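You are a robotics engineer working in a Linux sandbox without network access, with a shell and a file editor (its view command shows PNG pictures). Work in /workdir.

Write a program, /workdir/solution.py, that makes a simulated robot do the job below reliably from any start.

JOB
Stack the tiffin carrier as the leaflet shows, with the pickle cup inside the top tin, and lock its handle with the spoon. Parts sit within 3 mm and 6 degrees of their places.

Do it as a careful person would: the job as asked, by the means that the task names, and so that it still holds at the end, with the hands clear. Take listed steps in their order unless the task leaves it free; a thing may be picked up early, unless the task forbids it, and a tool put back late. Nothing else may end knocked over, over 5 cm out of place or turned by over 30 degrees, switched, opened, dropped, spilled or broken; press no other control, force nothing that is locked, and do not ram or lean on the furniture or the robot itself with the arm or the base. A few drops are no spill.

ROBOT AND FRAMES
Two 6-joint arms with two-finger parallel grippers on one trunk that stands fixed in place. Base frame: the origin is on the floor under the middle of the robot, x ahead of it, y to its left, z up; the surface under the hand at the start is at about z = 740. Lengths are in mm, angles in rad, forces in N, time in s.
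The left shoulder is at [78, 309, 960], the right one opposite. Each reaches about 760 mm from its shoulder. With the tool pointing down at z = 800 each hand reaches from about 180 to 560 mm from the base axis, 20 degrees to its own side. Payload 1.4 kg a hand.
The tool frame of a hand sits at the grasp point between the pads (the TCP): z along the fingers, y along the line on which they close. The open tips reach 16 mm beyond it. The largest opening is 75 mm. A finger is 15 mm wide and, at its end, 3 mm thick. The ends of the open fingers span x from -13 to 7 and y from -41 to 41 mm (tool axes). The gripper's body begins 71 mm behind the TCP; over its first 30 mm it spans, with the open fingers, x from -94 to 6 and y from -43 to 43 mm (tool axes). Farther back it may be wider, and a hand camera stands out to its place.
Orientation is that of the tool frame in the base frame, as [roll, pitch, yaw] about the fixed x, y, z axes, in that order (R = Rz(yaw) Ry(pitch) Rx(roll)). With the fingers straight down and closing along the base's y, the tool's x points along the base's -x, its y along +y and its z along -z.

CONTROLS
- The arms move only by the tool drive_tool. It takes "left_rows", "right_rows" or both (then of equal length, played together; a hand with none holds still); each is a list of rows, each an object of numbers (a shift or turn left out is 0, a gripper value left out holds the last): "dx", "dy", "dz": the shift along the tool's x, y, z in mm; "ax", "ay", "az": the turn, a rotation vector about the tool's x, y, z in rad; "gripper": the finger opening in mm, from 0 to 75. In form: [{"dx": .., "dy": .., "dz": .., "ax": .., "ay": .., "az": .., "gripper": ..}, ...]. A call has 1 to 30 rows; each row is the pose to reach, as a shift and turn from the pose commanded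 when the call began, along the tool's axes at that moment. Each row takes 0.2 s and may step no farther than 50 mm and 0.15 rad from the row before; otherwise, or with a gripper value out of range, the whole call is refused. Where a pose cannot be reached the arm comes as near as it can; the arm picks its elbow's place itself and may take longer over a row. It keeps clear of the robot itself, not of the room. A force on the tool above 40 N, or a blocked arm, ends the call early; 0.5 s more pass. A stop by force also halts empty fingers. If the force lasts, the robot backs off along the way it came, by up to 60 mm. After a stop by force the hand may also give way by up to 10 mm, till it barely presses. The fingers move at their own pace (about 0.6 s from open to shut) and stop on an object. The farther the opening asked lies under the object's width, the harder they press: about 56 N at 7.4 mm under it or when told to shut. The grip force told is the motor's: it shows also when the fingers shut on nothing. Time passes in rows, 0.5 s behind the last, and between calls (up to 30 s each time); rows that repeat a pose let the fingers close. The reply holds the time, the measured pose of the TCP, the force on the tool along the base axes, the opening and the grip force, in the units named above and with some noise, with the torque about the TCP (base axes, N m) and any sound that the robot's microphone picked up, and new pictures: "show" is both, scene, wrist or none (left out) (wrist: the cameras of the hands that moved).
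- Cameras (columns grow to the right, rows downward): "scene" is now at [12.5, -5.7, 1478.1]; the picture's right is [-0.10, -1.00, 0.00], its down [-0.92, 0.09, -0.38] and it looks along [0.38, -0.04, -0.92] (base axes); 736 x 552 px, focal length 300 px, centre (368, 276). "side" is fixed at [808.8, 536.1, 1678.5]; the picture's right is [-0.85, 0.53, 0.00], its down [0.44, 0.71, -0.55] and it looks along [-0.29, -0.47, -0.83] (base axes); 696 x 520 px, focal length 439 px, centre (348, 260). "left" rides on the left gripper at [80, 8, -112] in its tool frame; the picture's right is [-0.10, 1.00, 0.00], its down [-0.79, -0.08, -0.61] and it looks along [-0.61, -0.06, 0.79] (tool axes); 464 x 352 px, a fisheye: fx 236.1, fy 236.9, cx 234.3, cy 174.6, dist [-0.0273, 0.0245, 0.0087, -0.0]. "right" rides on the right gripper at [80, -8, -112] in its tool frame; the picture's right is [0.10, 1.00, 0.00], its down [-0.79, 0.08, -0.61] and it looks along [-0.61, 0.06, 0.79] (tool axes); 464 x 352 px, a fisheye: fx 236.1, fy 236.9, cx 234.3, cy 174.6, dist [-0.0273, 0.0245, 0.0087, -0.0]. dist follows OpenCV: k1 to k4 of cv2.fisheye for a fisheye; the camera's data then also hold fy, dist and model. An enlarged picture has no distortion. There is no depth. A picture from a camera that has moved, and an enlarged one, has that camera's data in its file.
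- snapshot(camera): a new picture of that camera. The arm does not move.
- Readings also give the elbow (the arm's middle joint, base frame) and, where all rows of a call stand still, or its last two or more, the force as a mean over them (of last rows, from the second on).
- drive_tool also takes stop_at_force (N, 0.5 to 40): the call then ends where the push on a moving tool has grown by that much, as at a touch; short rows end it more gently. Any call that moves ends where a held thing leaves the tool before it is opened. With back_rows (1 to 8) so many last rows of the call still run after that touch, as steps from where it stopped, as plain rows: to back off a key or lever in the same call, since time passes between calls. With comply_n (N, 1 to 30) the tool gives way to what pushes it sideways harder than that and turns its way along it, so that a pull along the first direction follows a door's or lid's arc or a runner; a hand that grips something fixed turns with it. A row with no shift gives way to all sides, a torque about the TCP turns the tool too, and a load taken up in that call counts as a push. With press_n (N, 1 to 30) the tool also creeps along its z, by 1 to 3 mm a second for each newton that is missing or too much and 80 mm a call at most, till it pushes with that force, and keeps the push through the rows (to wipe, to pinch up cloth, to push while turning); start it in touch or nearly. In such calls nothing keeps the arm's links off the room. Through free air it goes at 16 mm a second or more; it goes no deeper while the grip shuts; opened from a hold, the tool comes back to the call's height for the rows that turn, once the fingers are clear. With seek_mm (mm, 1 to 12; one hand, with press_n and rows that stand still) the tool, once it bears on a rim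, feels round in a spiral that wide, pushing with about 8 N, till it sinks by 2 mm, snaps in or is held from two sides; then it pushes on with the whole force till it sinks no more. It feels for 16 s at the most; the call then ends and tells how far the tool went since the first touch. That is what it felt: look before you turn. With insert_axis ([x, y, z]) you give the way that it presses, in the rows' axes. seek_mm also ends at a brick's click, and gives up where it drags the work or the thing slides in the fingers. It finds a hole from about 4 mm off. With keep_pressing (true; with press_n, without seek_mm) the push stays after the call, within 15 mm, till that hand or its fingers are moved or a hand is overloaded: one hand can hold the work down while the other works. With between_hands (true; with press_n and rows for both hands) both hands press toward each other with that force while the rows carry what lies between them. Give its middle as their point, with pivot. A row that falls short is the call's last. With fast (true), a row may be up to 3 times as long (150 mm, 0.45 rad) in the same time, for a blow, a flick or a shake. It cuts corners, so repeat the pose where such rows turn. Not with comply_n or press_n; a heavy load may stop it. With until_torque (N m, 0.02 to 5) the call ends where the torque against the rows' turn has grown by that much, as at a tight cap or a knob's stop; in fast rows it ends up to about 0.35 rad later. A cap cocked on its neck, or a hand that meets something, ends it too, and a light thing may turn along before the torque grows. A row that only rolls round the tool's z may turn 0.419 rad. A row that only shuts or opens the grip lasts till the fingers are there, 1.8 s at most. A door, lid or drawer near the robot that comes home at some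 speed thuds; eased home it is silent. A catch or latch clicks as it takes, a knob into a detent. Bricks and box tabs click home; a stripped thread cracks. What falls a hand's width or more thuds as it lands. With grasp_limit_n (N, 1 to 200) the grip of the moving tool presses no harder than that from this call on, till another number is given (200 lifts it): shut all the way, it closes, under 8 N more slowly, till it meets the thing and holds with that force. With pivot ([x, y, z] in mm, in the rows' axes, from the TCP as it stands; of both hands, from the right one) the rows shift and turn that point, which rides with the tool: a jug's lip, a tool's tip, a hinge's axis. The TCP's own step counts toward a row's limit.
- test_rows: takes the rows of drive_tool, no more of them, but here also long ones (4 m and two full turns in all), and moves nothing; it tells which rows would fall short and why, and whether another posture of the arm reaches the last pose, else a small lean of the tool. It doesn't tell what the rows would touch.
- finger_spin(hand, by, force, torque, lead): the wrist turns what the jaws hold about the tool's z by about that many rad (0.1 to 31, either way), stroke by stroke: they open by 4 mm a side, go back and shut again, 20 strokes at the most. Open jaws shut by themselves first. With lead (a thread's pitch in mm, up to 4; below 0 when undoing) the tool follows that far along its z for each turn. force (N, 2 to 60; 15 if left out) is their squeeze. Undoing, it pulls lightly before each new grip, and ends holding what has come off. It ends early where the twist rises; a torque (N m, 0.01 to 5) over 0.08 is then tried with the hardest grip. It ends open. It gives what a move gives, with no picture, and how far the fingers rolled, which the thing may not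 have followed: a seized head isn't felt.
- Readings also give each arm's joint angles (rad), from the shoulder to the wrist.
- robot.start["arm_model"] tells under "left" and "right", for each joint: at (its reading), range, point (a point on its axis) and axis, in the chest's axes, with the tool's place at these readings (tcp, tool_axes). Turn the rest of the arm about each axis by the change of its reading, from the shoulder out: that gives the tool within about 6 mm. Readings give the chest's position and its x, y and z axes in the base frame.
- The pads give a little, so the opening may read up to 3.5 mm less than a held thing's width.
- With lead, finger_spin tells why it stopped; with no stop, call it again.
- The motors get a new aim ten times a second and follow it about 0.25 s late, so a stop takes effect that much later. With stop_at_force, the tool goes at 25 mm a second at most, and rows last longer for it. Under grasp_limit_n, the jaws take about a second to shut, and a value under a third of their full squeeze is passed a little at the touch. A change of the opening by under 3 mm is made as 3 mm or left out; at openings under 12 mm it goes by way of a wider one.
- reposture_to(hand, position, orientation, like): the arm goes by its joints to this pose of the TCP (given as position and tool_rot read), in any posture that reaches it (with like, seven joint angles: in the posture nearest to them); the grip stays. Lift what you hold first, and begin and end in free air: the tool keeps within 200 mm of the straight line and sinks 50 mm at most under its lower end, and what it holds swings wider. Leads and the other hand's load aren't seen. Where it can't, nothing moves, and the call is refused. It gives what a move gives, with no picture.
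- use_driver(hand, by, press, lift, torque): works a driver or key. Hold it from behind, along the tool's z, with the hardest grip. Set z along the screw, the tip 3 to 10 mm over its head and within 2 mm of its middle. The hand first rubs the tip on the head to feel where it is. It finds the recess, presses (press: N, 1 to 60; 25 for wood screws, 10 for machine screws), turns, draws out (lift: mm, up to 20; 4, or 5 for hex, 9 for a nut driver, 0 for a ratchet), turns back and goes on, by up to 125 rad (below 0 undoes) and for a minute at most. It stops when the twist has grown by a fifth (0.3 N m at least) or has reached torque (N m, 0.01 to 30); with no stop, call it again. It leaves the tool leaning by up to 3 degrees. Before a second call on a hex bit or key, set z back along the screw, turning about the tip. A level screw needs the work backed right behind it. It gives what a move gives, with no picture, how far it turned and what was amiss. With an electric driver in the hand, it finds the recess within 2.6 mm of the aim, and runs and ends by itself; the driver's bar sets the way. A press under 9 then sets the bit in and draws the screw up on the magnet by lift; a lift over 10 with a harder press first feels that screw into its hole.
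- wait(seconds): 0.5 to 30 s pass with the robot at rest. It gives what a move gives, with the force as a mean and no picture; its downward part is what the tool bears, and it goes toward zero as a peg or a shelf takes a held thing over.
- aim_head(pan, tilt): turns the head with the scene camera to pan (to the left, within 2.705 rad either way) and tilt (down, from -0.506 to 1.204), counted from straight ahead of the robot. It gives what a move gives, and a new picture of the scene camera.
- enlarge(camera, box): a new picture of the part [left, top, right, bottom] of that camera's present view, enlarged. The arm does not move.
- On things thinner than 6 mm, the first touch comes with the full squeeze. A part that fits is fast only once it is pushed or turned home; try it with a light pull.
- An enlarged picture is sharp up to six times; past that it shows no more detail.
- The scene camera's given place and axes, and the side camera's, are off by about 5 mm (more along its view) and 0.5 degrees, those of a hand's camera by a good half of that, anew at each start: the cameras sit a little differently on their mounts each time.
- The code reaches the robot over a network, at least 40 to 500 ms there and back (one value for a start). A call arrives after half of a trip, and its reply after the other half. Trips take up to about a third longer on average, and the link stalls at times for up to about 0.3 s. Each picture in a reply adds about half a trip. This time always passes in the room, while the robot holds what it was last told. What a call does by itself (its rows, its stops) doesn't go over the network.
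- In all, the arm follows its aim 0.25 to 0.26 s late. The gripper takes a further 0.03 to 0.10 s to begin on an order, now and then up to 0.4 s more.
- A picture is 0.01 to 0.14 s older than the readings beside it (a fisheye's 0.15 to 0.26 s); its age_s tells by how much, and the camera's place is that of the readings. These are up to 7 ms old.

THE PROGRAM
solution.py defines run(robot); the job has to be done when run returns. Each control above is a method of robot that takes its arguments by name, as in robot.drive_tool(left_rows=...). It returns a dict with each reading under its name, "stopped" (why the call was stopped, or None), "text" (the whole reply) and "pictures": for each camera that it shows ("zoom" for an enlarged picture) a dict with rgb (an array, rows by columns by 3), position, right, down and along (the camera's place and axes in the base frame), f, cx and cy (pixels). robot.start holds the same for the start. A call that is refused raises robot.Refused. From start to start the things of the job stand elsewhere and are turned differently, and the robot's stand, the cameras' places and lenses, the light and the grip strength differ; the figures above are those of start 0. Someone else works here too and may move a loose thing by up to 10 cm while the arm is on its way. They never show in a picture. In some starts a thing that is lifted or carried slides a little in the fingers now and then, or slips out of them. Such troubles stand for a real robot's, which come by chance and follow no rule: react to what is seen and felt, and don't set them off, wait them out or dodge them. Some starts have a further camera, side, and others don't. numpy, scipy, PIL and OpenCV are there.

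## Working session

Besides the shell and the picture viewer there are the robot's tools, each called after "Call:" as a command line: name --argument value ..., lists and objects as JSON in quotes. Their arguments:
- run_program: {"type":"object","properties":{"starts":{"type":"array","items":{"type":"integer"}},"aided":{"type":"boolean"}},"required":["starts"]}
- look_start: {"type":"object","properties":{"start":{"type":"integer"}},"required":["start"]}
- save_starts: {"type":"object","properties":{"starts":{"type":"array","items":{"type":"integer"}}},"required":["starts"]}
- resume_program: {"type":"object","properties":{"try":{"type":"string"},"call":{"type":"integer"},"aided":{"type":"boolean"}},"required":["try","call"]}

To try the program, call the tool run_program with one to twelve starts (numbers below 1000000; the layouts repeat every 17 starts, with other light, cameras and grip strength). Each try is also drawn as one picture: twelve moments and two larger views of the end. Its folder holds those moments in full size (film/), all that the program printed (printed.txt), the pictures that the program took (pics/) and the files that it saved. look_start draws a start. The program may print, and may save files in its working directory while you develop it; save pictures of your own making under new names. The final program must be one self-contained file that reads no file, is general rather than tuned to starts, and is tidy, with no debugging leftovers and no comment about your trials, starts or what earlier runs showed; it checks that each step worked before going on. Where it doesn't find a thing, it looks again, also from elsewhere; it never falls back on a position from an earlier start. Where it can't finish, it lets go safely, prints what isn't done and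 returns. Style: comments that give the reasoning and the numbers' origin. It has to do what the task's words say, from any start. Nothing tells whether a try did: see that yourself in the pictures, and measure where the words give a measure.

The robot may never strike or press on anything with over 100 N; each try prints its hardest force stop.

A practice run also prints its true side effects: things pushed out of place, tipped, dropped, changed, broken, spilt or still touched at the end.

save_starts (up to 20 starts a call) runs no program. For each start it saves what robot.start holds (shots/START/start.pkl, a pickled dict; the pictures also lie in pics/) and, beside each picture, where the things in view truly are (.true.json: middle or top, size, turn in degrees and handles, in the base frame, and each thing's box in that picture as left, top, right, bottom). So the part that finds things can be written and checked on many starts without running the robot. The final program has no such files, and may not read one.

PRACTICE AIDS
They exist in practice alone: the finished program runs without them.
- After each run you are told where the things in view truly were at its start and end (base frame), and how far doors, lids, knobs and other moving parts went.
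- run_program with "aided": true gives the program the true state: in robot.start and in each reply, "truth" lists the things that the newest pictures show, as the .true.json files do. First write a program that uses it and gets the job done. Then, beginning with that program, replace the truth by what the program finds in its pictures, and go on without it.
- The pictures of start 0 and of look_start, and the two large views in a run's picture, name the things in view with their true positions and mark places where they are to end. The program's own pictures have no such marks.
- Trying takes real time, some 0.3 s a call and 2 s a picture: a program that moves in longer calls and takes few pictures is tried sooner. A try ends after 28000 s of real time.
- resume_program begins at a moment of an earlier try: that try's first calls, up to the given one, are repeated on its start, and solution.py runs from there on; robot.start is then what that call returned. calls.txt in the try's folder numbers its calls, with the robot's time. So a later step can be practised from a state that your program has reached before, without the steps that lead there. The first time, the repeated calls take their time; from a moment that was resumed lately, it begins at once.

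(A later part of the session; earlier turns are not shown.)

```bash
cd /workdir; sed -n 185,280p src/20_vision.py; cat src/30_plan.py
```

```text
class View:
    """A picture without distortion, its camera's pose, and its colour layers."""

    def __init__(self, picture, place):
        self.place, self.f = place, picture["f"]
        self.centre = np.array([picture["cx"], picture["cy"]]) - 0.5
        rgb = picture["rgb"].astype(np.float32)
        self.size = np.array(rgb.shape[1::-1])
        # Exposure differs between cameras, so the table's red is brought to 100.
        table = rgb[::4, ::4][is_table(rgb[::4, ::4])]
        self.table_colour = np.median(table, axis=0) if len(table) > 200 else TABLE_COLOUR
        rgb *= 100 / np.clip(self.table_colour[0], 60, 170)
        self.rgb = rgb
        r, g, b = np.moveaxis(rgb, -1, 0)
        light = np.maximum(r, g)
        tint = np.abs(r - g) / (light + 10)  # tells a black part from its shadow
        # A mirror may be white or nearly black, but it is greyer than table, wood and lids.
        steel = 25 * np.log(light + 10) - 130 * np.abs(r - (g + b) / 2) / (light + 10)
        self.layers = np.dstack([1.3 * (g - 0.67 * r), 0.7 * (g - r), g,
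                                 -0.35 * light - 100 * tint, steel])

    @property
    def eye(self):
        return self.place[:3, 3]

    def project(self, points):
        local = (points - self.eye) @ self.place[:3, :3]
        return self.centre + self.f * local[..., :2] / np.maximum(local[..., 2:], 1.0)

    def scale_at(self, point):
        """Pixels per millimetre."""
        return self.f / max((point - self.eye) @ self.place[:3, 2], 30.0)

    def shows_wood(self, points):
        """Wood is yellower than the table: its green is a fifth stronger against its blue."""
        _, g, b = np.median(sample(self.rgb, self.project(points)), axis=0) / self.table_colour
        return g > 1.09 * b

    def covered(self, pixels, bodies):
        """Which pixels lie outside the picture or within the outline of a convex body."""
        hidden = np.any((pixels < 2) | (pixels > self.size - 3), axis=1)
        for body in bodies:
            hidden |= inside_hull(pixels, self.project(body))
        return hidden


def inside_hull(points, corners):
    hull = cv2.convexHull(corners.astype(np.float32))[:, 0]
    sides, offsets = np.roll(hull, -1, axis=0) - hull, points[:, None] - hull
    return np.all(sides[:, 0] * offsets[..., 1] >= sides[:, 1] * offsets[..., 0], axis=1)


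def sample(image, pixels):
    flat = pixels.reshape(pixels.shape[0], -1, 2).astype(np.float32)
    values = cv2.remap(image, flat, None, cv2.INTER_LINEAR, borderMode=cv2.BORDER_REPLICATE)
    return values.reshape(pixels.shape[:-1] + image.shape[2:])


class Drawn:
    """The edges of a part at a pose as a view would show them, less what bodies hide."""

    def __init__(self, kind, place, view, bodies=()):
        edges = EDGES[kind]((view.eye - place[:3, 3]) @ place[:3, :3])
        self.total = len(edges)
        edges = edges[~view.covered(view.project(apply(place, edges[:, :3])), bodies)]
        self.points, self.layer = apply(place, edges[:, :3]), edges[:, 9].astype(int)
        self.pixels = view.project(self.points)
        self.along = view.project(self.points + edges[:, 3:6] @ place[:3, :3].T) - self.pixels
        falling = view.project(self.points + 0.1 * edges[:, 6:9] @ place[:3, :3].T) - self.pixels
        normal = unit(self.along[:, ::-1] * [1, -1])
        self.normal = normal * np.sign(np.sum(normal * falling, axis=1))[:, None]


def find_steps(view, drawn, reach):
    """Offset (px) and height of the likeliest step across each sample; height 0 if none."""
    pitch, blur = 0.5, 0.9
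    kernel = np.arange(-5, 6) * pitch
    kernel = -kernel * np.exp(-0.5 * (kernel / blur) ** 2)
    kernel /= kernel[kernel > 0].sum()
    count = int(reach / pitch) + 7
    offsets = np.arange(-count, count + 1) * pitch
    pixels = (drawn.pixels[:, None, None] + offsets[:, None] * drawn.normal[:, None, None]
              + np.linspace(-1, 1, 7)[:, None, None] * drawn.along[:, None, None])
    profile = sample(view.layers, pixels).mean(axis=1)
    fall = np.lib.stride_tricks.sliding_window_view(profile, len(kernel), axis=1) @ kernel
    fall = np.dstack([fall, 1.5 * norm(fall[..., :STEEL])])
    rows = np.arange(len(fall))
    fall, offsets = fall[rows, :, drawn.layer], offsets[6:-6]
    before, here, after = fall[:, :-2], fall[:, 1:-1], fall[:, 2:]
    peaks = np.where((here >= before) & (here > after) & (here > 6), here, 0)
    best = np.argmax(np.sqrt(peaks) * np.exp(-0.5 * (offsets / reach) ** 2), axis=1)
    a, b, c = before[rows, best], here[rows, best], after[rows, best]
    fraction = np.clip(0.5 * (c - a) / np.maximum(2 * b - a - c, 1e-6), -0.5, 0.5)
    return offsets[best] + pitch * fraction, peaks[rows, best]



# ---------------------------------------------------------------- planning
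# The gripper's shape, in tool axes, is from the task's figures and from side views: a
# finger is a triangle with a 12 mm tip at z = 16, upright on its +x side and slanting on
# the other, and it thickens from 3 mm at the tip to 26 mm at its root.


def finger_section(z):
    """A finger's least x and its thickness at this z."""
    return (np.interp(z, (-64, -50, -31, 16), (-94, -90, -50, -7)),
            np.interp(z, (-55, -12, 16), (26, 8, 3)))


def corners(middle, half):
    return np.add(middle, np.multiply(half, list(itertools.product((-1, 1), repeat=3))))


def drum(radius, low, high, middle=(0, 0, 0)):
    return np.vstack([ring(radius, z, 0, count=20)[:, :3] for z in (low, high)]) + middle


def gripper_balls(opening):
    """Spheres (x, y, z, radius) that fill the gripper and its camera."""
    balls = []
    for z in (13, 6, -2, -11, -21, -32, -44, -56):
        back, thickness = finger_section(z)
        radius = max(thickness / 2, 3)
        for x in np.linspace(back + radius, 5 - radius, int((5 - back) / (1.2 * radius + 5)) + 1):
            balls += [(x, s * (opening + thickness) / 2, z, radius) for s in (-1, 1)]
    balls += [(x, y, -79, 14) for x in np.linspace(-83, -5, 6) for y in (-30, -10, 10, 30)]
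    balls += [(-44, 0, z, 32) for z in (-110, -135, -166)]
    balls += [(x, 0, -124, 11) for x in range(-5, 75, 14)] + [(89, 0, -124, 25)]
    return np.array(balls, float)


def gripper_bodies(opening, fingers_only=False):
    """Convex bodies, 2 mm oversize, that cover the gripper in a picture."""
    bodies = []
    for s, levels in itertools.product((-1, 1), ((18, -12), (-12, -31), (-31, -50, -66))):
        bodies.append(np.array([(x, s * y, z) for z in levels
                                for x in (finger_section(z)[0] - 2, 7)
                                for y in (opening / 2 - 1, opening / 2 + 2 + finger_section(z)[1])]))
    bodies.append(corners((-44, 0, -79), (52, 46, 15)))
    if not fingers_only:
        bodies += [drum(33, -200, -90, (-44, 0, 0)), corners((30, 0, -124), (50, 13, 8)),
                   corners((89, 0, -124), (20, 24, 20))]
    return bodies


def link_bodies(hand, tool):
    """Convex bodies that cover the wrist and the forearm in a picture."""
    ball = LINK_RADIUS * unit(np.array(list(itertools.product((-1, 0, 1), repeat=3))))
    motor, wrist, _, end, *_, elbow = link_points(hand, tool[None])[0]
    return [ball + motor] + [np.vstack([ball + end, ball + other]) for other in (wrist, elbow)]


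def part_body(kind):
    """Points whose hull holds the part."""
    if kind == "handle":
        return np.vstack([corners((0, 0, 2.5), (71, 14, 2.5)), corners((0, 0, 23), (9, 32, 23))])
    if kind == "spoon":
        return np.vstack([corners((0, 0, 0), (100, 2.5, 2.5)), corners((BOWL, 0, -2), (15, 14, 3))])
    body = drum(RADIUS[kind], 0, HEIGHT[kind])
    if kind == "tin":
        return np.vstack([body, corners((0, 0, 36), (64, 11, 7))])
    if kind == "frame":
        return np.vstack([body, corners((0, 0, POST_TOP), (60, 7, 0))])
    return body


def part_balls(kind):
    if kind == "spoon":
        return np.array([(x, 0, 0, 12 if x > 60 else 4) for x in np.linspace(-96, 88, 12)])
    if kind == "handle":
        return np.array([(x, y, 5, 6) for x in np.linspace(-66, 66, 9) for y in (-9, 9)]
                        + [(0, y, z, 10) for y in (-24, 24) for z in (10, 36)])
    points = [drum(RADIUS[kind] - 6, 7, max(HEIGHT[kind] - 7, 7)), [(0, 0, 7)]]
    if kind == "tin":
        points.append(corners((0, 0, 36), (58, 5, 0))[::2])
    if kind == "frame":
        points.append([(x, 0, z) for x in (-POST_X, POST_X) for z in range(30, 180, 20)])
    return np.pad(np.vstack(points), ((0, 0), (0, 1)), constant_values=7.0)


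def moved_balls(place, balls):
    return np.column_stack([apply(place, balls[:, :3]), balls[:, 3]])


def laden_balls(opening, kind, in_hand):
    return np.vstack([gripper_balls(opening), moved_balls(in_hand, part_balls(kind))])


class Solid:
    """An obstacle: a box, or with a bore an upright tube (bore 0: a cylinder)."""

    def __init__(self, place, middle, half, bore=None):
        self.place, self.half, self.bore = place @ pose(middle), np.array(half, float), bore

    def distance(self, points):
        local = np.abs((points - self.place[:3, 3]) @ self.place[:3, :3])
        if self.bore is None:
            beyond = local - self.half
        else:
            radius = np.hypot(local[..., 0], local[..., 1])
            wall = np.maximum(radius - self.half[0], self.bore - radius)
            beyond = np.stack([wall, local[..., 2] - self.half[2]], axis=-1)
        return norm(np.maximum(beyond, 0)) + np.minimum(beyond.max(axis=-1), 0)


def block(x0, x1, y0, y1, z0, z1):
    low, high = np.array([x0, y0, z0]), np.array([x1, y1, z1])
    return Solid(np.eye(4), (low + high) / 2, (high - low) / 2)


def part_solids(kind, place):
    if kind == "handle":
        return [Solid(place, (0, 0, 2.5), (71, 14, 2.5)), Solid(place, (0, 0, 23), (9, 32, 23))]
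    if kind == "spoon":
        return [Solid(place, (0, 0, -8), (100, 20, 14))]  # with the rest under it
    radius, half = RADIUS[kind], HEIGHT[kind] / 2
    solids = [Solid(place, Z * half, (radius, radius, half), 53 if kind == "tin" else 0)]
    for s in (-1, 1):
        if kind == "tin":
            solids.append(Solid(place, (59 * s, 0, 36), (5, 11, 7)))
        if kind == "frame":
            solids.append(Solid(place, (POST_X * s, 0, POST_TOP / 2), (1.5, 7, POST_TOP / 2)))
    return solids


def plate_moved(ahead):
    """The robot's mounting plate, with the 12 mm added by which the robot itself keeps off it."""
    return block(-80, 162 + ahead, -440, 440, 785, 860)


# The plate, the head column and the arms' feet, from the head camera's pictures.
ROBOT = [plate_moved(0), Solid(np.eye(4), (0, 0, 1200), (50, 50, 400), 0)]
ROBOT += [Solid(np.eye(4), foot, (50, 50, 120), 0) for foot in ARM_FOOT.values()]


def least_gaps(points, radii, solids):
    """For each set of balls, the least gap to the obstacles, up to 60 mm."""
    gaps, middles = np.full(len(points), 60.0), points.mean(axis=1)
    extent = (norm(points - middles[:, None]) + radii).max()
    for solid in solids:
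        near = solid.distance(middles) < extent + 60
        if near.any():
            gaps[near] = np.minimum(gaps[near], (solid.distance(points[near]) - radii).min(axis=1))
    return gaps


def clearance(hand, tools, balls, solids):
    """At each tool pose, the least gap that the arm and the balls on its tool leave."""
    points, radii = apply(tools, balls[:, :3]), balls[:, 3]
    # Fingertips and held parts may come right down to the table; larger balls may not.
    over_table = (points[..., 2] - radii - TABLE + np.where(radii < 13, 25, 0)).min(axis=1)
    return np.minimum.reduce([over_table, least_gaps(points, radii, solids),
                              least_gaps(link_points(hand, tools), LINK_RADIUS, solids)])


class Grasp:
    """A way to hold a part. Grasps of one family differ only by the part's symmetry."""

    def __init__(self, kind, family, point, depth, yaw, lean, cost, roll=0.0, span=None):
        """The fingers' lowest corner lies depth under the point, their overlap centred on it."""
        self.family, self.cost = (family, lean), cost
        self.width, self.opening = span or SPANS[kind]
        axes = tool_axes(yaw, lean, roll)
        down, ahead = rot(Y * lean) @ Z, rot(Y * lean) @ X
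        outline = np.array([(5, 0, -64), (5, 0, 16), (-7, 0, 16), (-50, 0, -31)], float)
        rise = (outline[1] - outline) @ down
        middle = (np.interp(depth, rise[1::-1], outline[1::-1] @ ahead)
                  + np.interp(depth, rise[1:], outline[1:] @ ahead)) / 2
        self.pad = middle * ahead + (outline[1] @ down - depth) * down
        self.tool = pose(point - axes @ self.pad, axes)  # in the part's axes
        # The way in has two stops: just over the part, and before that one drawn back along
        # the fingers, from where the hand's camera sees the part beyond the fingertips.
        top = POST_TOP if kind == "frame" else HEIGHT[kind]
        back = -Z / np.cos(lean)
        over = (back if kind == "frame" else -down) * (top - point[2] + depth + 8)
        self.way_in = np.array([pose(over + 32 * back), pose(over), np.eye(4)])


# The opening that the fingers read on each part, and the opening with which they come to it.
SPANS = {"tin": (3.2, 22), "frame": (2.7, 24), "lid": (18.4, 36), "cup": (44.5, 58),
         "handle": (17.5, 38), "spoon": (4.5, 15)}


def grasps_of(kind):
    """Ways to hold a part, each with a cost; a strong lean is for reach only."""
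    def leans(*degrees, best=15):
        return [(d * DEG, ((d - best) / 22) ** 2) for d in degrees]

    grasps, half_turns = [], (0, np.pi)
    if kind == "tin":  # by the wall, clear of the lugs
        for angle, flip, way, (lean, cost) in itertools.product(
                np.arange(50, 131, 10) * DEG, half_turns, (-1, 1), leans(0, 10, 20, 30, 40, 50)):
            grasps.append(Grasp(kind, (angle, way), rot(Z * (angle + flip)) @ (54, 0, 41), 15,
                                angle + flip + way * np.pi / 2, lean, cost))
    elif kind == "frame":  # by a post's faces or its edges, under the window
        for flip, (lean, cost) in itertools.product(half_turns, leans(0, 10, 20, 30, 40, 50)):
            post = rot(Z * flip) @ (POST_X, 0, 150)
            for yaw in (-90, 90):
                grasps.append(Grasp(kind, yaw, post, 16, flip + yaw * DEG, lean, cost))
            for yaw in (0, 180):
                grasps.append(Grasp(kind, yaw, post, 16, flip + yaw * DEG, lean, cost + 2,
                                    span=(13.5, 36)))
    elif kind in ROUND:  # the lid by its knob, the cup across
        z, depth = (10.5, 5.5) if kind == "lid" else (19, 8)
        for yaw, (lean, cost) in itertools.product(
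                np.arange(0, 360, 10) * DEG, leans(10, 20, 30, 38)):
            grasps.append(Grasp(kind, None, Z * z, depth, yaw, lean, cost))
    elif kind == "bowl":
        # The spoon by its bowl's rim, where it can pivot up and down. The fingers have to meet
        # it squarely: 20 degrees askew, it rolls out from between them.
        for roll, (lean, cost) in itertools.product((-5, 0, 5), leans(0, 10, 20, 30)):
            grasps.append(Grasp("spoon", roll, X * BOWL, 13, np.pi, lean,
                                cost + abs(roll) / 3, roll * DEG, span=(26.5, 42)))
    elif kind == "handle":  # by the top of the arch, across it or from end to end
        for flip, (lean, cost) in itertools.product(half_turns, leans(0, 10, 20, 30, 40, best=5)):
            grasps += [Grasp(kind, "across", Z * 41, 9, flip + np.pi / 2, lean, cost),
                       Grasp(kind, "along", Z * 39, 8, flip, lean, cost + 3, span=(63, 75))]
    else:
        # The spoon by its shank, as near the bowl as the rest's block at x = 31 allows; rolled
        # where the robot's plate is in the way. It may be let go 7.5 degrees off the flat on
        # which it lay, and still settles on that; so much a family spans. The wrist can't roll
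        # at the stack as far as the last family does, which leaves the spoon on its next flat.
        families = [(roll, roll - 7.5) for roll in np.arange(-30, 8, 7.5)] + [(-15, -45, -52.5)]
        for rolls, (lean, cost) in itertools.product(families, leans(0, 10, 20, 30, best=22)):
            grasps += [Grasp(kind, rolls, X * 18, 4.5, np.pi, lean, cost + ((roll + 8) / 25) ** 2,
                             -roll * DEG) for roll in rolls]
    return grasps


GRASPS = {kind: grasps_of(kind) for kind in [*HEIGHT, "bowl"]}
LEAST_ROOM, LEAST_GAP = 0.14, 5.0  # rad to a joint's end, mm to an obstacle


def strain(hand, sweeps, balls, solids):
    """Cost of each of many short moves (moves, poses, 4, 4); infinite where one can't be made.

    The tool is up to 6 degrees from where it reads, so joints need room left to correct that.
    """
    room = joint_room(hand, sweeps).min(axis=1)
    cost = np.full(len(sweeps), np.inf)
    able = room > LEAST_ROOM
    if able.any():
        gap = clearance(hand, sweeps[able].reshape(-1, 4, 4), balls, solids)
        gap = gap.reshape(able.sum(), -1).min(axis=1)
        bend = joints_for(hand, sweeps[able])[..., 2].min(axis=1)
        spare = (UPPER_ARM + FOREARM) * (1 - np.cos(bend / 2))  # reach left, in mm
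        cost[able] = np.where((gap > LEAST_GAP) & (spare > 18),
                              3 * np.exp((LEAST_ROOM - room[able]) / 0.09)
                              + 4 * np.exp((LEAST_GAP - np.maximum(gap, 0)) / 6)
                              + 4 * np.exp((18 - spare) / 12), np.inf)
    return cost


def own_cost(_, grasp):
    return grasp.cost


def best_by_family(hand, kind, place, solids, entry=None, further_cost=lambda *_: 0):
    """For each family, (cost, grasp) of its best grasp on a part at this place.

    entry lists the shifts from the place through which the held part has to come to it.
    """
    best = {}
    for opening in {grasp.opening for grasp in GRASPS[kind]}:
        grasps = [grasp for grasp in GRASPS[kind] if grasp.opening == opening]
        sweeps = place @ np.array([grasp.tool @ grasp.way_in for grasp in grasps])
        if entry is not None:
            ends = np.vstack([entry, 0 * Z])
            sweeps = np.stack([shifted(sweeps[:, -1], shift)
                               for shift in [*ends, *(ends[1:] + ends[:-1]) / 2]], axis=1)
        for grasp, cost in zip(grasps, strain(hand, sweeps, gripper_balls(opening), solids)):
            lowest = best.get(grasp.family, (np.inf,))[0]
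            if cost < lowest and (cost := cost + further_cost(hand, grasp)) < lowest:
                best[grasp.family] = cost, grasp
    return best


def swung(hand, a, b, count):
    """Poses from a to b that swing round the arm's foot, which keeps them in its reach."""
    ends = []
    for tool in (a, b):
        wrist = apply(tool, WRIST_IN_TOOL[None])[0] - ARM_FOOT[hand]
        swing = np.arctan2(wrist[1], wrist[0])
        angles = Rotation.from_matrix(rot(-Z * swing) @ tool[:3, :3] @ FINGERS_DOWN).as_euler("ZXY")
        ends.append([swing, norm(wrist[:2]), wrist[2], *angles])
    swing, out, up, yaw, roll, pitch = np.linspace(*ends, count).T
    axes = Rotation.from_euler("ZXY", np.c_[yaw + swing, roll, pitch]).as_matrix() @ FINGERS_DOWN
    tools = np.tile(np.eye(4), (count, 1, 1))
    tools[:, :3, :3] = axes
    tools[:, :3, 3] = (ARM_FOOT[hand] + np.c_[out * np.cos(swing), out * np.sin(swing), up]
                       - axes @ WRIST_IN_TOOL)
    return tools


def effort(tools):
    """Running length of a chain of poses, a radian counting as 300 mm."""
    turns = rotvec(tools[1:, :3, :3] @ np.swapaxes(tools[:-1, :3, :3], 1, 2))
    steps = np.maximum(norm(np.diff(tools[:, :3, 3], axis=0)), 300 * norm(turns))
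    return np.r_[0, np.cumsum(steps)]


def paced(chain, stride):
    """Poses along a chain, stride mm apart at most, starting and ending gently."""
    along = effort(chain)
    count = int(np.ceil(along[-1] / stride))
    steps = np.ones(1) if count < 2 else np.r_[0.4, np.ones(count - 1), 0.55, 0.25]
    rows = []
    for length in np.cumsum(steps) / steps.sum() * along[-1]:
        index = np.interp(length, along, np.arange(len(chain)))
        low = min(int(index), len(chain) - 2)
        rows.append(between(chain[low], chain[low + 1], index - low))
    return rows


def route(hand, start, goal, balls, solids):
    """A chain of poses from start to goal, raised and drawn in where it must be, or None."""
    def leg(a, b):
        return swung(hand, a, b, int(effort(swung(hand, a, b, 5))[-1] / 12) + 2)

    def detours(end):
        inward = unit((ARM_FOOT[hand] - end[:3, 3]) * [1, 1, 0])
        rises = {0} | {z - end[2, 3] for z in (860, 915, 950, 980, 1010) if z > end[2, 3]}
        sidesteps = [inward * back for back in (0, 60, 130, 220, -60)]
        sidesteps += [X * 80 + Y * 140 * np.sign(ARM_FOOT[hand][1])]  # round the back of a post
        ways = [leg(end, shifted(end, Z * up + step)) for up in sorted(rises) for step in sidesteps]
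        gap = min(clearance(hand, end[None], balls, solids)[0], 20) - 4
        return [way for way in ways if joint_room(hand, way).min() > room
                and clearance(hand, way, balls, solids).min() > gap]

    room = min(joint_room(hand, np.array([start, goal])).min() - 0.02, 0.05)
    pairs = sorted(itertools.product(detours(start), detours(goal)),
                   key=lambda p: sum(norm(a[:3, 3] - b[:3, 3]) for a, b in (
                       (start, p[0][-1]), (p[0][-1], p[1][-1]), (p[1][-1], goal))))
    best, best_gap = None, 8.0
    for leaving, arriving in pairs:
        middle = leg(leaving[-1], arriving[-1])
        if joint_room(hand, middle).min() > room:
            gap = clearance(hand, middle, balls, solids).min()
            if gap > best_gap:
                best, best_gap = np.concatenate([leaving, middle, arriving[::-1]]), gap + 1
            if gap > 26:  # covers the arm's sag and the cameras' error together
                break
    return best
```

```bash
cd /workdir; cat src/40_arm.py; cat src/50_bench.py
```

```text
# ------------------------------------------------------------------- robot


class Setback(Exception):
    """A step didn't go as planned; the job looks again and tries anew."""


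class Load:
    """A part in a hand: its kind, its grasp, its pose in tool axes, and how to get rid of it."""

    def __init__(self, kind, grasp, origin, reading):
        self.kind, self.grasp = kind, grasp
        self.in_hand = inv(grasp.tool)
        self.origin = origin  # where it was taken; None once it had better stay where it is
        self.origin_reading = reading
        self.way_out = None  # a tool pose to back out to, where it can't simply be lifted


class Arm:
    """One arm: turns poses into rows, and lands where it should in spite of joint friction.

    A pose has three forms: the aim that is commanded, the reading of the motors, and where
    the tool truly is by the last picture.
    """

    # Friction makes each joint trail its aim by about this dead band, and move in small
    # jumps. Aims that swing through the band and die away centre the joints, to about 0.5 mm
    # at the tool. The elbow swings against the shoulder, so the tool itself barely stirs.
    DEAD_BAND = np.array([3.5, 9, 7, 4, 4, 4]) / 1000
    SWINGS = np.outer([2.6, -2.2, 1.85, -1.55, 1.3, -1.1, 0.9, -0.75, 0],
                      DEAD_BAND * [1, 1, -1, 1, 1, 1])
    STIFFNESS = np.array([80, 80, 80, 10, 10, 10]) * 1000.0  # N mm per rad, from force and give

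    def __init__(self, rig, hand):
        self.rig, self.hand, self.load = rig, hand, None
        self.aim, self.aim_is_sure = self.reading, True
        self.sag = np.zeros(6)  # aim less reading, by joint, with the friction centred
        self.shift, self.skew = np.zeros(3), np.zeros(3)  # true pose less reading
        self.mount = inv(self.reading) @ camera_place(rig.lenses[hand])

    @property
    def reading(self):
        reply = self.rig.reply
        return pose(reply[self.hand + "_position"],
                    Rotation.from_euler("xyz", reply[self.hand + "_tool_rot"]).as_matrix())

    @property
    def tool(self):
        return pose(self.reading[:3, 3] + self.shift, rot(self.skew) @ self.reading[:3, :3])

    @property
    def opening(self):
        return self.rig.reply[self.hand + "_opening"]

    @property
    def force(self):
        return np.array(self.rig.reply[self.hand + "_wrist_force"])

    def seen_at(self, tool):
        """Takes this as the true pose, if the readings can be that far off; tells if so."""
        shift, skew = offset(self.reading, tool)
        credible = norm(shift[:2]) < 45 and abs(shift[2]) < 33 and norm(skew) < 14 * DEG
        if credible:
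            self.shift, self.skew = shift, skew
        return credible

    def reading_for(self, tool, share=1.0):
        return pose(tool[:3, 3] - share * self.shift, rot(-share * self.skew) @ tool[:3, :3])

    def bodies(self, fingers_only=False):
        bodies = [apply(self.tool, body) for body in gripper_bodies(self.opening, fingers_only)]
        return bodies if fingers_only else bodies + link_bodies(self.hand, self.reading)

    def rows_for(self, aims):
        return [dict(zip(("dx", "dy", "dz", "ax", "ay", "az"),
                         np.r_[step[:3, 3], rotvec(step[:3, :3])].tolist()))
                for step in inv(self.aim) @ aims]

    def play(self, aims, opening=None, **options):
        """Runs through aims, a row each; returns why it ended early, or None."""
        for first in range(0, len(aims), 30):
            batch = np.array(aims[first:first + 30])
            rows = self.rows_for(batch)
            if opening is not None:
                rows[0]["gripper"] = float(opening)
            reply = self.rig.robot.drive_tool(**{self.hand + "_rows": rows}, **options)
            start, self.aim, self.rig.reply = self.aim, batch[-1], reply
            if reply["stopped"] or "out of reach" in reply["text"]:
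                self.aim, self.aim_is_sure = self.reading, False
                # A stop resets the aim; where the robot shuns itself, it stays where it got to.
                short = re.search(r"row (\d+): the arm would meet.*?short by ([\d.]+)", reply["text"])
                if short and not reply["stopped"]:
                    before, row = [start, *batch][int(short[1]) - 1:][:2]
                    length = max(norm(offset(before, row)[0]), float(short[2]), 0.1)
                    self.aim = between(row, before, float(short[2]) / length)
                return reply["stopped"] or "out of reach"
        return None

    def meets_body(self, tool):
        """Whether the robot would stop short of this pose to keep clear of itself."""
        rows = self.rows_for(self.aims_at(joints_for(self.hand, self.reading_for(tool))))
        return "robot's body" in self.rig.robot.test_rows(**{self.hand + "_rows": rows})["text"]

    def aims_at(self, joints):
        return tools_at(self.hand, np.clip(joints + self.sag, JOINT_LOW, JOINT_HIGH))

    def follow(self, readings, stride, **options):
        """Moves so that the readings follow a chain; returns why it ended early, or None."""
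        joints = joints_for(self.hand, np.array([self.reading, *readings]))
        # Each joint is led by its dead band, or the tool would swerve as they set off in turn.
        rates = np.diff(joints, axis=0) * len(readings)
        aims = self.aims_at(joints[1:] + 0.9 * self.DEAD_BAND * np.clip(rates / 0.004, -1, 1))
        rows = paced(np.array([self.aim, *aims]), stride)
        return self.play(rows + rows[-1:], **options)  # the last row lets it arrive

    def insist(self, stopped):
        if stopped:
            raise Setback(f"the {self.hand} arm was stopped: {stopped}")

    def glide(self, tool, stride=10, slack=np.inf, loose=Z):
        """A straight move of the true tool, then settling till it reads within slack."""
        goal = self.reading_for(tool)
        if apart(self.reading, goal) > 3 or slack == np.inf:
            self.insist(self.follow([between(self.reading, goal, share)
                                     for share in np.linspace(0.08, 1, 12)], stride))
        joints = joints_for(self.hand, goal)
        for _ in range(3):
            if apart(self.reading, goal, loose) < slack:
                break
            self.insist(self.play(self.aims_at(joints + self.SWINGS)))
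            # The limit keeps the aim from creeping on and on where the tool bears on something.
            self.sag = np.clip(self.sag + 0.5 * (joints - joints_for(self.hand, self.reading)),
                               -0.022, 0.022)

    def press_down(self, force):
        """Bears down with this force, and lets up again.

        Each joint's aim is set ahead by as much as the force bends it, so nothing pushes sideways.
        """
        joints = joints_for(self.hand, self.reading)
        heights = tools_at(self.hand, joints + 1e-4 * np.eye(7, 6))[:, 2, 3]
        give = (heights[6] - heights[:6]) / 1e-4 / self.STIFFNESS
        eased, asked = self.aim, 0.0

        def ramp(to):
            levels = np.linspace(asked, to, int(abs(to - asked) / 2.5) + 2)[1:]
            return tools_at(self.hand,
                            joints_for(self.hand, eased) + np.outer([*levels, to, to, to], give))

        for _ in range(4):
            missing = force - self.force[2]
            if missing < 1.5 or asked > 1.3 * force or self.play(ramp(asked + 0.8 * missing)):
                break
            asked += 0.8 * missing
        self.insist(self.play(paced(np.array([self.aim, eased]), 6) + [eased] * 2))

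    def rise_to(self, height):
        """Goes straight up. After a stop the aim is uncertain, so it is set anew in free air."""
        self.glide(shifted(self.tool, Z * max(height - self.tool[2, 3], 0)))
        if not self.aim_is_sure:
            aim, reply = self.aims_at(joints_for(self.hand, self.reading))[0], self.rig.reply
            self.rig.reply = self.rig.robot.reposture_to(
                hand=self.hand, position=aim[:3, 3].tolist(),
                orientation=Rotation.from_matrix(aim[:3, :3]).as_euler("xyz").tolist(),
                like=reply[self.hand + "_joint angles"])
            self.aim, self.aim_is_sure = aim, True

    def travel(self, tool, solids, opening=None):
        """A long move round the obstacles. The error seen at its start fades on the way."""
        if opening and abs(opening - self.opening) > 3:
            self.grip(opening)  # the robot keeps clear of itself by the opening it sets out with
        width, load = self.opening, self.load
        balls = laden_balls(width, load.kind, load.in_hand) if load else gripper_balls(width)
        chain = route(self.hand, self.tool, tool, balls, solids)
        if chain is None:
            raise Setback(f"no free way for the {self.hand} arm")
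        along = effort(chain)
        shares = np.clip(1 - along / max(along[-1], 400), 0, 1)
        readings = [self.reading_for(*pair) for pair in zip(chain, shares)]
        self.shift, self.skew = self.shift * shares[-1], self.skew * shares[-1]
        self.sag *= 0.5  # much of it belongs to the posture that is left behind
        self.insist(self.follow(readings, 25 if load else 40))

    def grip(self, opening, **options):
        self.play([self.aim] * 3, opening, **options)

    def measure_mount(self):
        """Finds where the hand's camera sits, by the open fingertips; tells if it did."""
        view = self.rig.enlarged(self.hand, apply(self.tool, corners((0, 0, -10), (5, 55, 26))), 6)
        fit = locate("fingers", self.tool, view, 14, spreads(10, 10, 0.2, 0.2), turn=0)
        if fit.share > 0.6:
            self.mount = inv(fit.place) @ view.place
        return fit.share > 0.9


class Rig:
    """The robot: its arms, its last readings, and enlarged views from its cameras."""

    def __init__(self, robot):
        self.robot, self.reply = robot, robot.start
        self.lenses = {name: robot.snapshot(camera=name)["pictures"][name]
                       for name in ("scene", *ARM_FOOT)}
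        self.arms = {hand: Arm(self, hand) for hand in ARM_FOOT}
        self.head = camera_place(self.lenses["scene"])

    def overview(self):
        return View(self.robot.snapshot(camera="scene")["pictures"]["scene"], self.head)

    def camera(self, name):
        return self.head if name == "scene" else self.arms[name].tool @ self.arms[name].mount

    def enlarged(self, name, points, margin):
        """A view that holds the points with margin mm round them."""
        lens = self.lenses[name]
        local = apply(inv(self.camera(name)), points)
        local = (local[:, None] + margin * np.array([X, -X, Y, -Y])).reshape(-1, 3)
        if name == "scene":
            offsets = local[:, :2] / local[:, 2:]
        else:  # the fisheye's radius grows with the angle, to within a percent
            offsets = unit(local[:, :2]) * np.arctan2(norm(local[:, :2]), local[:, 2])[:, None]
        pixels = offsets * lens["f"] + [lens["cx"], lens["cy"]]
        size = np.array(lens["rgb"].shape[1::-1])
        # Undone, the fisheye's outermost columns would swamp the rest of the picture.
        border = np.array([0 if name == "scene" else 30, 0])
        low = np.clip(pixels.min(axis=0), border, size - border - 40)
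        high = np.clip(pixels.max(axis=0), low + 40, size - border)
        reply = self.robot.enlarge(camera=name, box=np.r_[low, high].tolist())
        return View(reply["pictures"]["zoom"], self.camera(name))


# ------------------------------------------------------------------- bench
# The leaflet's steps, each with the height of the seated part's foot over the table.

LAYERS = [("tin", 5.0), ("lid", 35.3), ("tin", 51.4), ("lid", 81.7), ("tin", 97.8),
          ("cup", 102.5), ("lid", 128.1), ("handle", 148.1)]
# The spoon lies on the windows' sills; the leaflet shows its shank centred on the stack.
SPOON_SEAT = pose((20, 0, SILL + SHANK_RADIUS))
PLATE = corners((35, 0, 850), (128, 445, 0))  # hides the table's near edge from the head


def hanging(pitch):
    """From its seat, the spoon with its bowl sunk till the first window's top holds it."""
    corner = np.array([POST_X - 1.5, 0, SILL + WINDOW]) - SPOON_SEAT[:3, 3]
    return pose(corner, rot(pitch * Y)) @ pose((-corner[0], 0, -SHANK_RADIUS))


def settled(place):
    """The pose of the spoon in the posts, with its roll put right.

    The bowl's underside adds to its outline, so the head reads the roll a little high. The shank
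    lies on one of its twelve flats, unless it is level and leans on the windows' sides.
    """
    roll = 0.88 * roll_of(place) - DEG
    off_flat = wrap(roll - 15 * DEG, 30 * DEG)
    if abs(off_flat) < 2.5 * DEG or abs(place[2, 0]) > 5 * DEG:
        roll -= off_flat
    return place @ pose(0 * X, rot((roll - roll_of(place)) * X))


class Part:
    def __init__(self, kind, place):
        self.kind, self.place = kind, place

    @property
    def body(self):
        return apply(self.place, part_body(self.kind))

    def distance(self, place):
        return norm(self.place[:2, 3] - place[:2, 3])


class Bench:
    """What is known of the table: where the parts are, and what the arms must keep off."""

    def __init__(self, rig):
        self.rig = rig
        self.frame, self.loose = None, []
        self.layers = []  # the seated parts, in the frame's axes
        self.plan = Plan(rig.overview())
        self.table = self.plan.table_bounds()
        if self.table is None:
            raise Setback("the table isn't in view")
        # Walls may stand just beyond the table's edges.
        _, far, right, left = self.table
        self.fixtures = ROBOT + [block(far + 30, 2000, -2000, 2000, 0, 2000),
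                                 block(-500, 2000, -2000, right - 40, 0, 2000),
                                 block(-500, 2000, left + 40, 2000, 0, 2000)]
        self.rest = []  # the spoon's rest, taken to be under the spoon where that is first seen

    @property
    def stack(self):
        return [Part(part.kind, self.frame.place @ part.place) for part in self.layers]

    def solids(self, without=None):
        """Obstacles: everything but one part."""
        parts = [part for part in [self.frame, *self.stack, *self.loose]
                 if part not in (None, without)]
        rest = [] if without and without.kind == "spoon" else self.rest
        return self.fixtures + rest + [solid for part in parts
                                       for solid in part_solids(part.kind, part.place)]

    def stack_body(self, layers):
        """In the frame's axes, what so many layers hide of it; its posts stand outside them."""
        tops = [z + HEIGHT[kind] for kind, z in LAYERS[:layers] if kind in ("tin", "lid")]
        return [drum(RADIUS["tin"] + 0.5, 8, max(tops))] if tops else []

    def hiders(self, part):
        """In the part's axes, the bodies of the stack that may stand in front of it."""
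        if part is self.frame:
            return self.stack_body(len(self.layers))
        if part.kind != "spoon" or part.place[2, 3] < TABLE + 100:
            return []
        bodies = [corners((x, 0, 165), (2, 7.5, 12)) for x in (-POST_X, POST_X)]
        bodies += [corners((0, 0, 190), (10, 33, 5)), corners((0, -28, 172), (10, 5, 19))]  # arch
        return [apply(inv(part.place) @ self.frame.place, body) for body in bodies]

    def tin_round(self, part):
        """The stacked tin in which this lid or cup has its foot, or None."""
        return next((tin for tin in self.stack if tin.kind == "tin" and part.kind in ROUND
                     and tin.distance(part.place) < 40
                     and 0 < part.place[2, 3] - tin.place[2, 3] < HEIGHT["tin"]), None)

    def model(self, part):
        """In a tin, a part shows other edges than against the table."""
        return part.kind + " in tin" * bool(self.tin_round(part))

    def examine(self, kind, guess, span=22, spread=STANDING, turn=None, riders=(), camera="scene"):
        """A close look at what may be a part."""
        view = self.rig.enlarged(camera, Part(kind, guess).body, span + 14)
        turn = turn or (90 * DEG if kind in ("tin", "frame") else 8 * DEG)
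        lying = np.eye(4)
        if kind == "spoon":
            on_rest = view.shows_wood(apply(guess, corners((-5, 0, -8), (25, 11, 0))))
            lying = ON_REST if on_rest else OFF_REST
            guess = standing(kind, guess, view.eye, lying=lying)
        fit = locate(self.model(Part(kind, guess)), guess, view, span, spread, turn, riders,
                     [PLATE] if camera == "scene" else [])
        if camera != "scene":  # a hand's height and tilt are less sure than the table's
            fit.place = standing(kind, fit.place, view.eye, lying=lying)
        if kind in ("tin", "lid"):  # their rims are alike, so the colour inside has to agree
            inside = view.project(apply(fit.place, ring(35, HEIGHT[kind], 0)[:, :3]))
            if (np.median(sample(view.layers, inside)[:, TEAL]) > 8) != (kind == "lid"):
                return Fit(guess)
        return fit

    def first_survey(self):
        """Finds the parts and tall things, and corrects the head camera's pose by them.

        The frame's posts show its tilt, and the parts' feet its height.
        """
        self.find_frame(UNLEVELLED)
        self.find_loose(UNLEVELLED)
        eye = self.rig.head[:3, 3]
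        fix = pose(eye, turn_onto(self.frame.place[:3, 2], Z)) @ pose(-eye)
        feet = [(fix @ part.place)[2, 3] for part in [self.frame, *self.loose]
                if part.kind in ("frame", "tin", "lid")]
        fix = shifted(fix, Z * (TABLE - np.median(feet)))
        self.rig.head = self.plan.view.place = fix @ self.rig.head
        for part in [self.frame, *self.loose]:
            part.place = standing(part.kind, fix @ part.place, self.rig.head[:3, 3])
        for near, _, right, left in self.plan.tall_things(self.table):
            self.fixtures.append(block(near, 2000, right, left, TABLE, TABLE + 280))

    def find_loose(self, spread=STANDING):
        """Looks over the table; a part that lies where it was known to isn't examined anew."""
        self.plan = Plan(self.rig.overview())
        known, self.loose = self.loose, []
        wanted = [kind for kind, _ in LAYERS[len(self.layers):]] + ["spoon"]
        guesses = {kind: self.plan.candidates(kind, wanted.count(kind) + 3)
                   for kind in ("lid", "tin", "handle", "cup", "spoon") if kind in wanted}
        self.loose = [part for part in known
                      if any(part.distance(guess) < 9 for guess in guesses.get(part.kind, ()))]
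        for kind in guesses:
            for guess in guesses[kind]:
                if (len(self.parts_of(kind)) < wanted.count(kind)
                        and not self.behind_stack(guess)
                        and all(part.distance(guess) > 30 for part in self.loose)):
                    fit = self.examine(kind, guess, spread=spread)
                    if convincing(kind, fit):
                        self.loose.append(Part(kind, fit.place))
        self.note_rest()

    def find_under(self, hand, kind):
        """Looks for a part on the table under a hand's camera."""
        x, y, _ = self.rig.camera(hand)[:3, 3]
        plan = Plan(self.rig.enlarged(hand, corners((x + 70, y, TABLE), (110, 330, 0)), 0))
        for guess in plan.candidates(kind, 3):
            fit = self.examine(kind, guess, spread=FREE, camera=hand)
            if convincing(kind, fit) and self.frame.distance(fit.place) > 60:
                self.loose.append(Part(kind, fit.place))
                break
        self.note_rest()

    def behind_stack(self, place):
        view = self.plan.view
        bodies = self.stack_body(len(self.layers)) + [drum(RADIUS["frame"], 0, 8)]
        return view.covered(view.project(place[None, :3, 3]),
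                            [apply(self.frame.place, body) for body in bodies])[0]

    def note_rest(self):
        for spoon in self.parts_of("spoon"):
            self.rest = self.rest or [Solid(spoon.place, (-5, 0, -9), (50, 20, 12))]

    def parts_of(self, kind):
        return [part for part in self.loose if part.kind == kind]

    def forget(self, part):
        self.loose = [other for other in self.loose if other is not part]

    def find_frame(self, spread=UPRIGHT):
        """Finds the frame; of its two like poses, that whose y points away from the head."""
        riders = self.stack_body(len(self.layers) + 1) if self.frame else []
        best = self.frame and self.examine("frame", self.frame.place, 20, spread, 30 * DEG, riders)
        if not best or best.share < 0.62:
            # It is new to us or has been moved: whatever tops it shows where to look.
            self.plan = Plan(self.rig.overview())
            tops = [("frame", 0.0)] + [layer for layer in LAYERS[:len(self.layers) + 1]
                                       if layer[0] in ("tin", "lid")]
            for kind, lift in tops[-2:] if self.frame else tops[:1]:
                for guess in self.plan.candidates(kind, 5, lift):
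                    if not best or best.share < 0.8:
                        fit = self.examine("frame", shifted(guess, -Z * lift), 22, spread,
                                           riders=riders)
                        best = fit if not best or fit.seen > best.seen else best
        if not best or not best.good:
            raise Setback("the frame isn't in view")
        place = matched("frame", best.place, self.facing_head(best.place[:3, 3]))
        self.frame = self.frame or Part("frame", place)
        self.frame.place = place

    def facing_head(self, spot):
        x, y, _ = spot - self.rig.head[:3, 3]
        return level(spot, np.arctan2(y, x) - np.pi / 2)

    def seat(self):
        """Where the next layer belongs. A tin has some play, and its lid and cup go by it."""
        kind, z = LAYERS[len(self.layers)]
        tins = [part.place[:3, 3] * [1, 1, 0] for part in self.layers if part.kind == "tin"]
        play = tins[-1] * {"lid": 1, "cup": 0.5}.get(kind, 0) if tins else 0 * Z
        return self.frame.place @ pose(play + Z * z)

    def next_layer(self):
        """The next layer's part if it is on the stack, well seated or not; else None."""
        kind, seat = LAYERS[len(self.layers)][0], self.seat()
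        span, spread = (32, spreads(50, 1, 1, 1)) if kind == "cup" else (15, FREE)
        for lift in (0,) if kind == "cup" else (0, 22):
            fit = self.examine(kind, shifted(seat, Z * lift), span, spread, 20 * DEG)
            if (fit.share > 0.6 and self.frame.distance(fit.place) < span
                    and fit.place[2, 3] > seat[2, 3] - 8):
                return Part(kind, matched(kind, fit.place, seat))
        return None

    def accept(self, part):
        """Counts the next layer's part as stacked if it is well within 3 mm and 6 degrees."""
        seat = self.seat()
        shift, turn = offset(seat, part.place)
        # Distance is what the camera judges worst, so the place is taken at the seat's height.
        place = standing(part.kind, part.place, self.rig.head[:3, 3], seat[2, 3])
        # Only the cup is free to stand off centre; what is down and level is held by its seat.
        seated = (norm(offset(seat, place)[0]) < (1.8 if part.kind == "cup" else 3.8)
                  and shift[2] < (3.2 if part.kind == "handle" else 2.5)
                  and norm(turn[:2]) < (3 if part.kind == "handle" else 1.6) * DEG)
        if seated:
            self.layers.append(Part(part.kind, inv(self.frame.place) @ place))
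        return seated

    def cup_has_slid(self):
        """If the cup is on top, looks whether it is still in place; if not, it is next again."""
        if not self.layers or self.layers[-1].kind != "cup":
            return False
        self.layers.pop()
        cup = self.next_layer()
        return not (cup and self.accept(cup))

    def spoon_seat(self):
        return self.frame.place @ SPOON_SEAT

    def spoon_in_posts(self):
        """The spoon if it is in a post's window, home or not; else None."""
        seat, best = self.spoon_seat(), Fit(None)
        # Through one window only, it hangs over the handle's end, and may tip the handle too.
        lies = [(seat @ pose(short * X), spreads(50, 0.3, 0.3, 5, roll=8)) for short in (3, 27)]
        lies += [(seat @ hanging(pitch * DEG) @ pose(short * X), spreads(50, 2, 3, 5, roll=8))
                 for pitch in (17, 26) for short in (45, 68)]
        view = self.rig.enlarged("scene", np.vstack([Part("spoon", g).body for g, _ in lies]), 15)
        for rolls in ((-15, 0, 15), (-45, 45), (-75, 75)):  # the likeliest first
            for (guess, spread), roll in itertools.product(lies, rolls):
                bodies = [apply(guess, body) for body in self.hiders(Part("spoon", guess))]
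                guess = guess @ pose(0 * X, rot(roll * DEG * X))
                fit = locate("spoon", guess, view, 18, spread, 10 * DEG, bodies=bodies)
                guess = guess @ pose((inv(guess) @ fit.place)[0, 3] * X)  # slid through the window
                fit = refine(fit.place, [("spoon", view, bodies)], spread, (1.6, 1.0, 0.8), guess)
                best = fit if fit.seen > best.seen and fit.place[2, 2] > 0 else best
            if best.share > 0.8:
                break
        return Part("spoon", settled(best.place)) if convincing("spoon", best) else None

    def free_spots(self, part, keep_off):
        """Places of bare table with room for the part, 190 mm or more from keep_off."""
        room = norm(part_body(part.kind)[:, :2]).max() + 22
        spots = np.stack(np.meshgrid(Plan.XS, Plan.YS, [TABLE], indexing="ij"), -1)[::6, ::6, 0]
        x, y = spots[..., 0], spots[..., 1]
        # A tin's wall mirrors the table and passes for it, so the known parts are kept off too.
        free = np.minimum.reduce([self.plan.free_radius()[::6, ::6]] + [
            solid.distance(spots) for other in [self.frame, *self.loose] if other is not part
            for solid in part_solids(other.kind, other.place)])
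        return spots[(250 < x) & (x < 620) & (abs(y) < 640)
                     & (norm(spots[..., :2] - keep_off[:2, 3]) > 190)
                     & ((free > room) | (norm(spots[..., :2] - part.place[:2, 3]) < 13))]


def convincing(kind, fit):
    return fit.share > (0.55 if kind == "spoon" else 0.68) and fit.seen > 0.45


def standing(kind, place, eye, floor=TABLE, lying=None):
    """The pose slid along the line of sight till the part stands level on a floor."""
    if lying is None:
        lying = np.eye(4) if kind != "spoon" else ON_REST if place[2, 3] > TABLE + 10 else OFF_REST
    rim = Z * HEIGHT[kind] * (kind in RADIUS)
    middle = apply(place, rim[None])[0]
    middle += (middle - eye) * (floor + lying[2, 3] - place[2, 3]) / (middle - eye)[2]
    return level((*middle[:2], floor), yaw_of(place)) @ lying


def matched(kind, place, other):
    """Of the poses that look alike by the part's symmetry, the one turned most like other."""
    turn = wrap(yaw_of(other) - yaw_of(place))
    return spun(place, turn if kind in ROUND else np.round(turn / np.pi) * np.pi)
```

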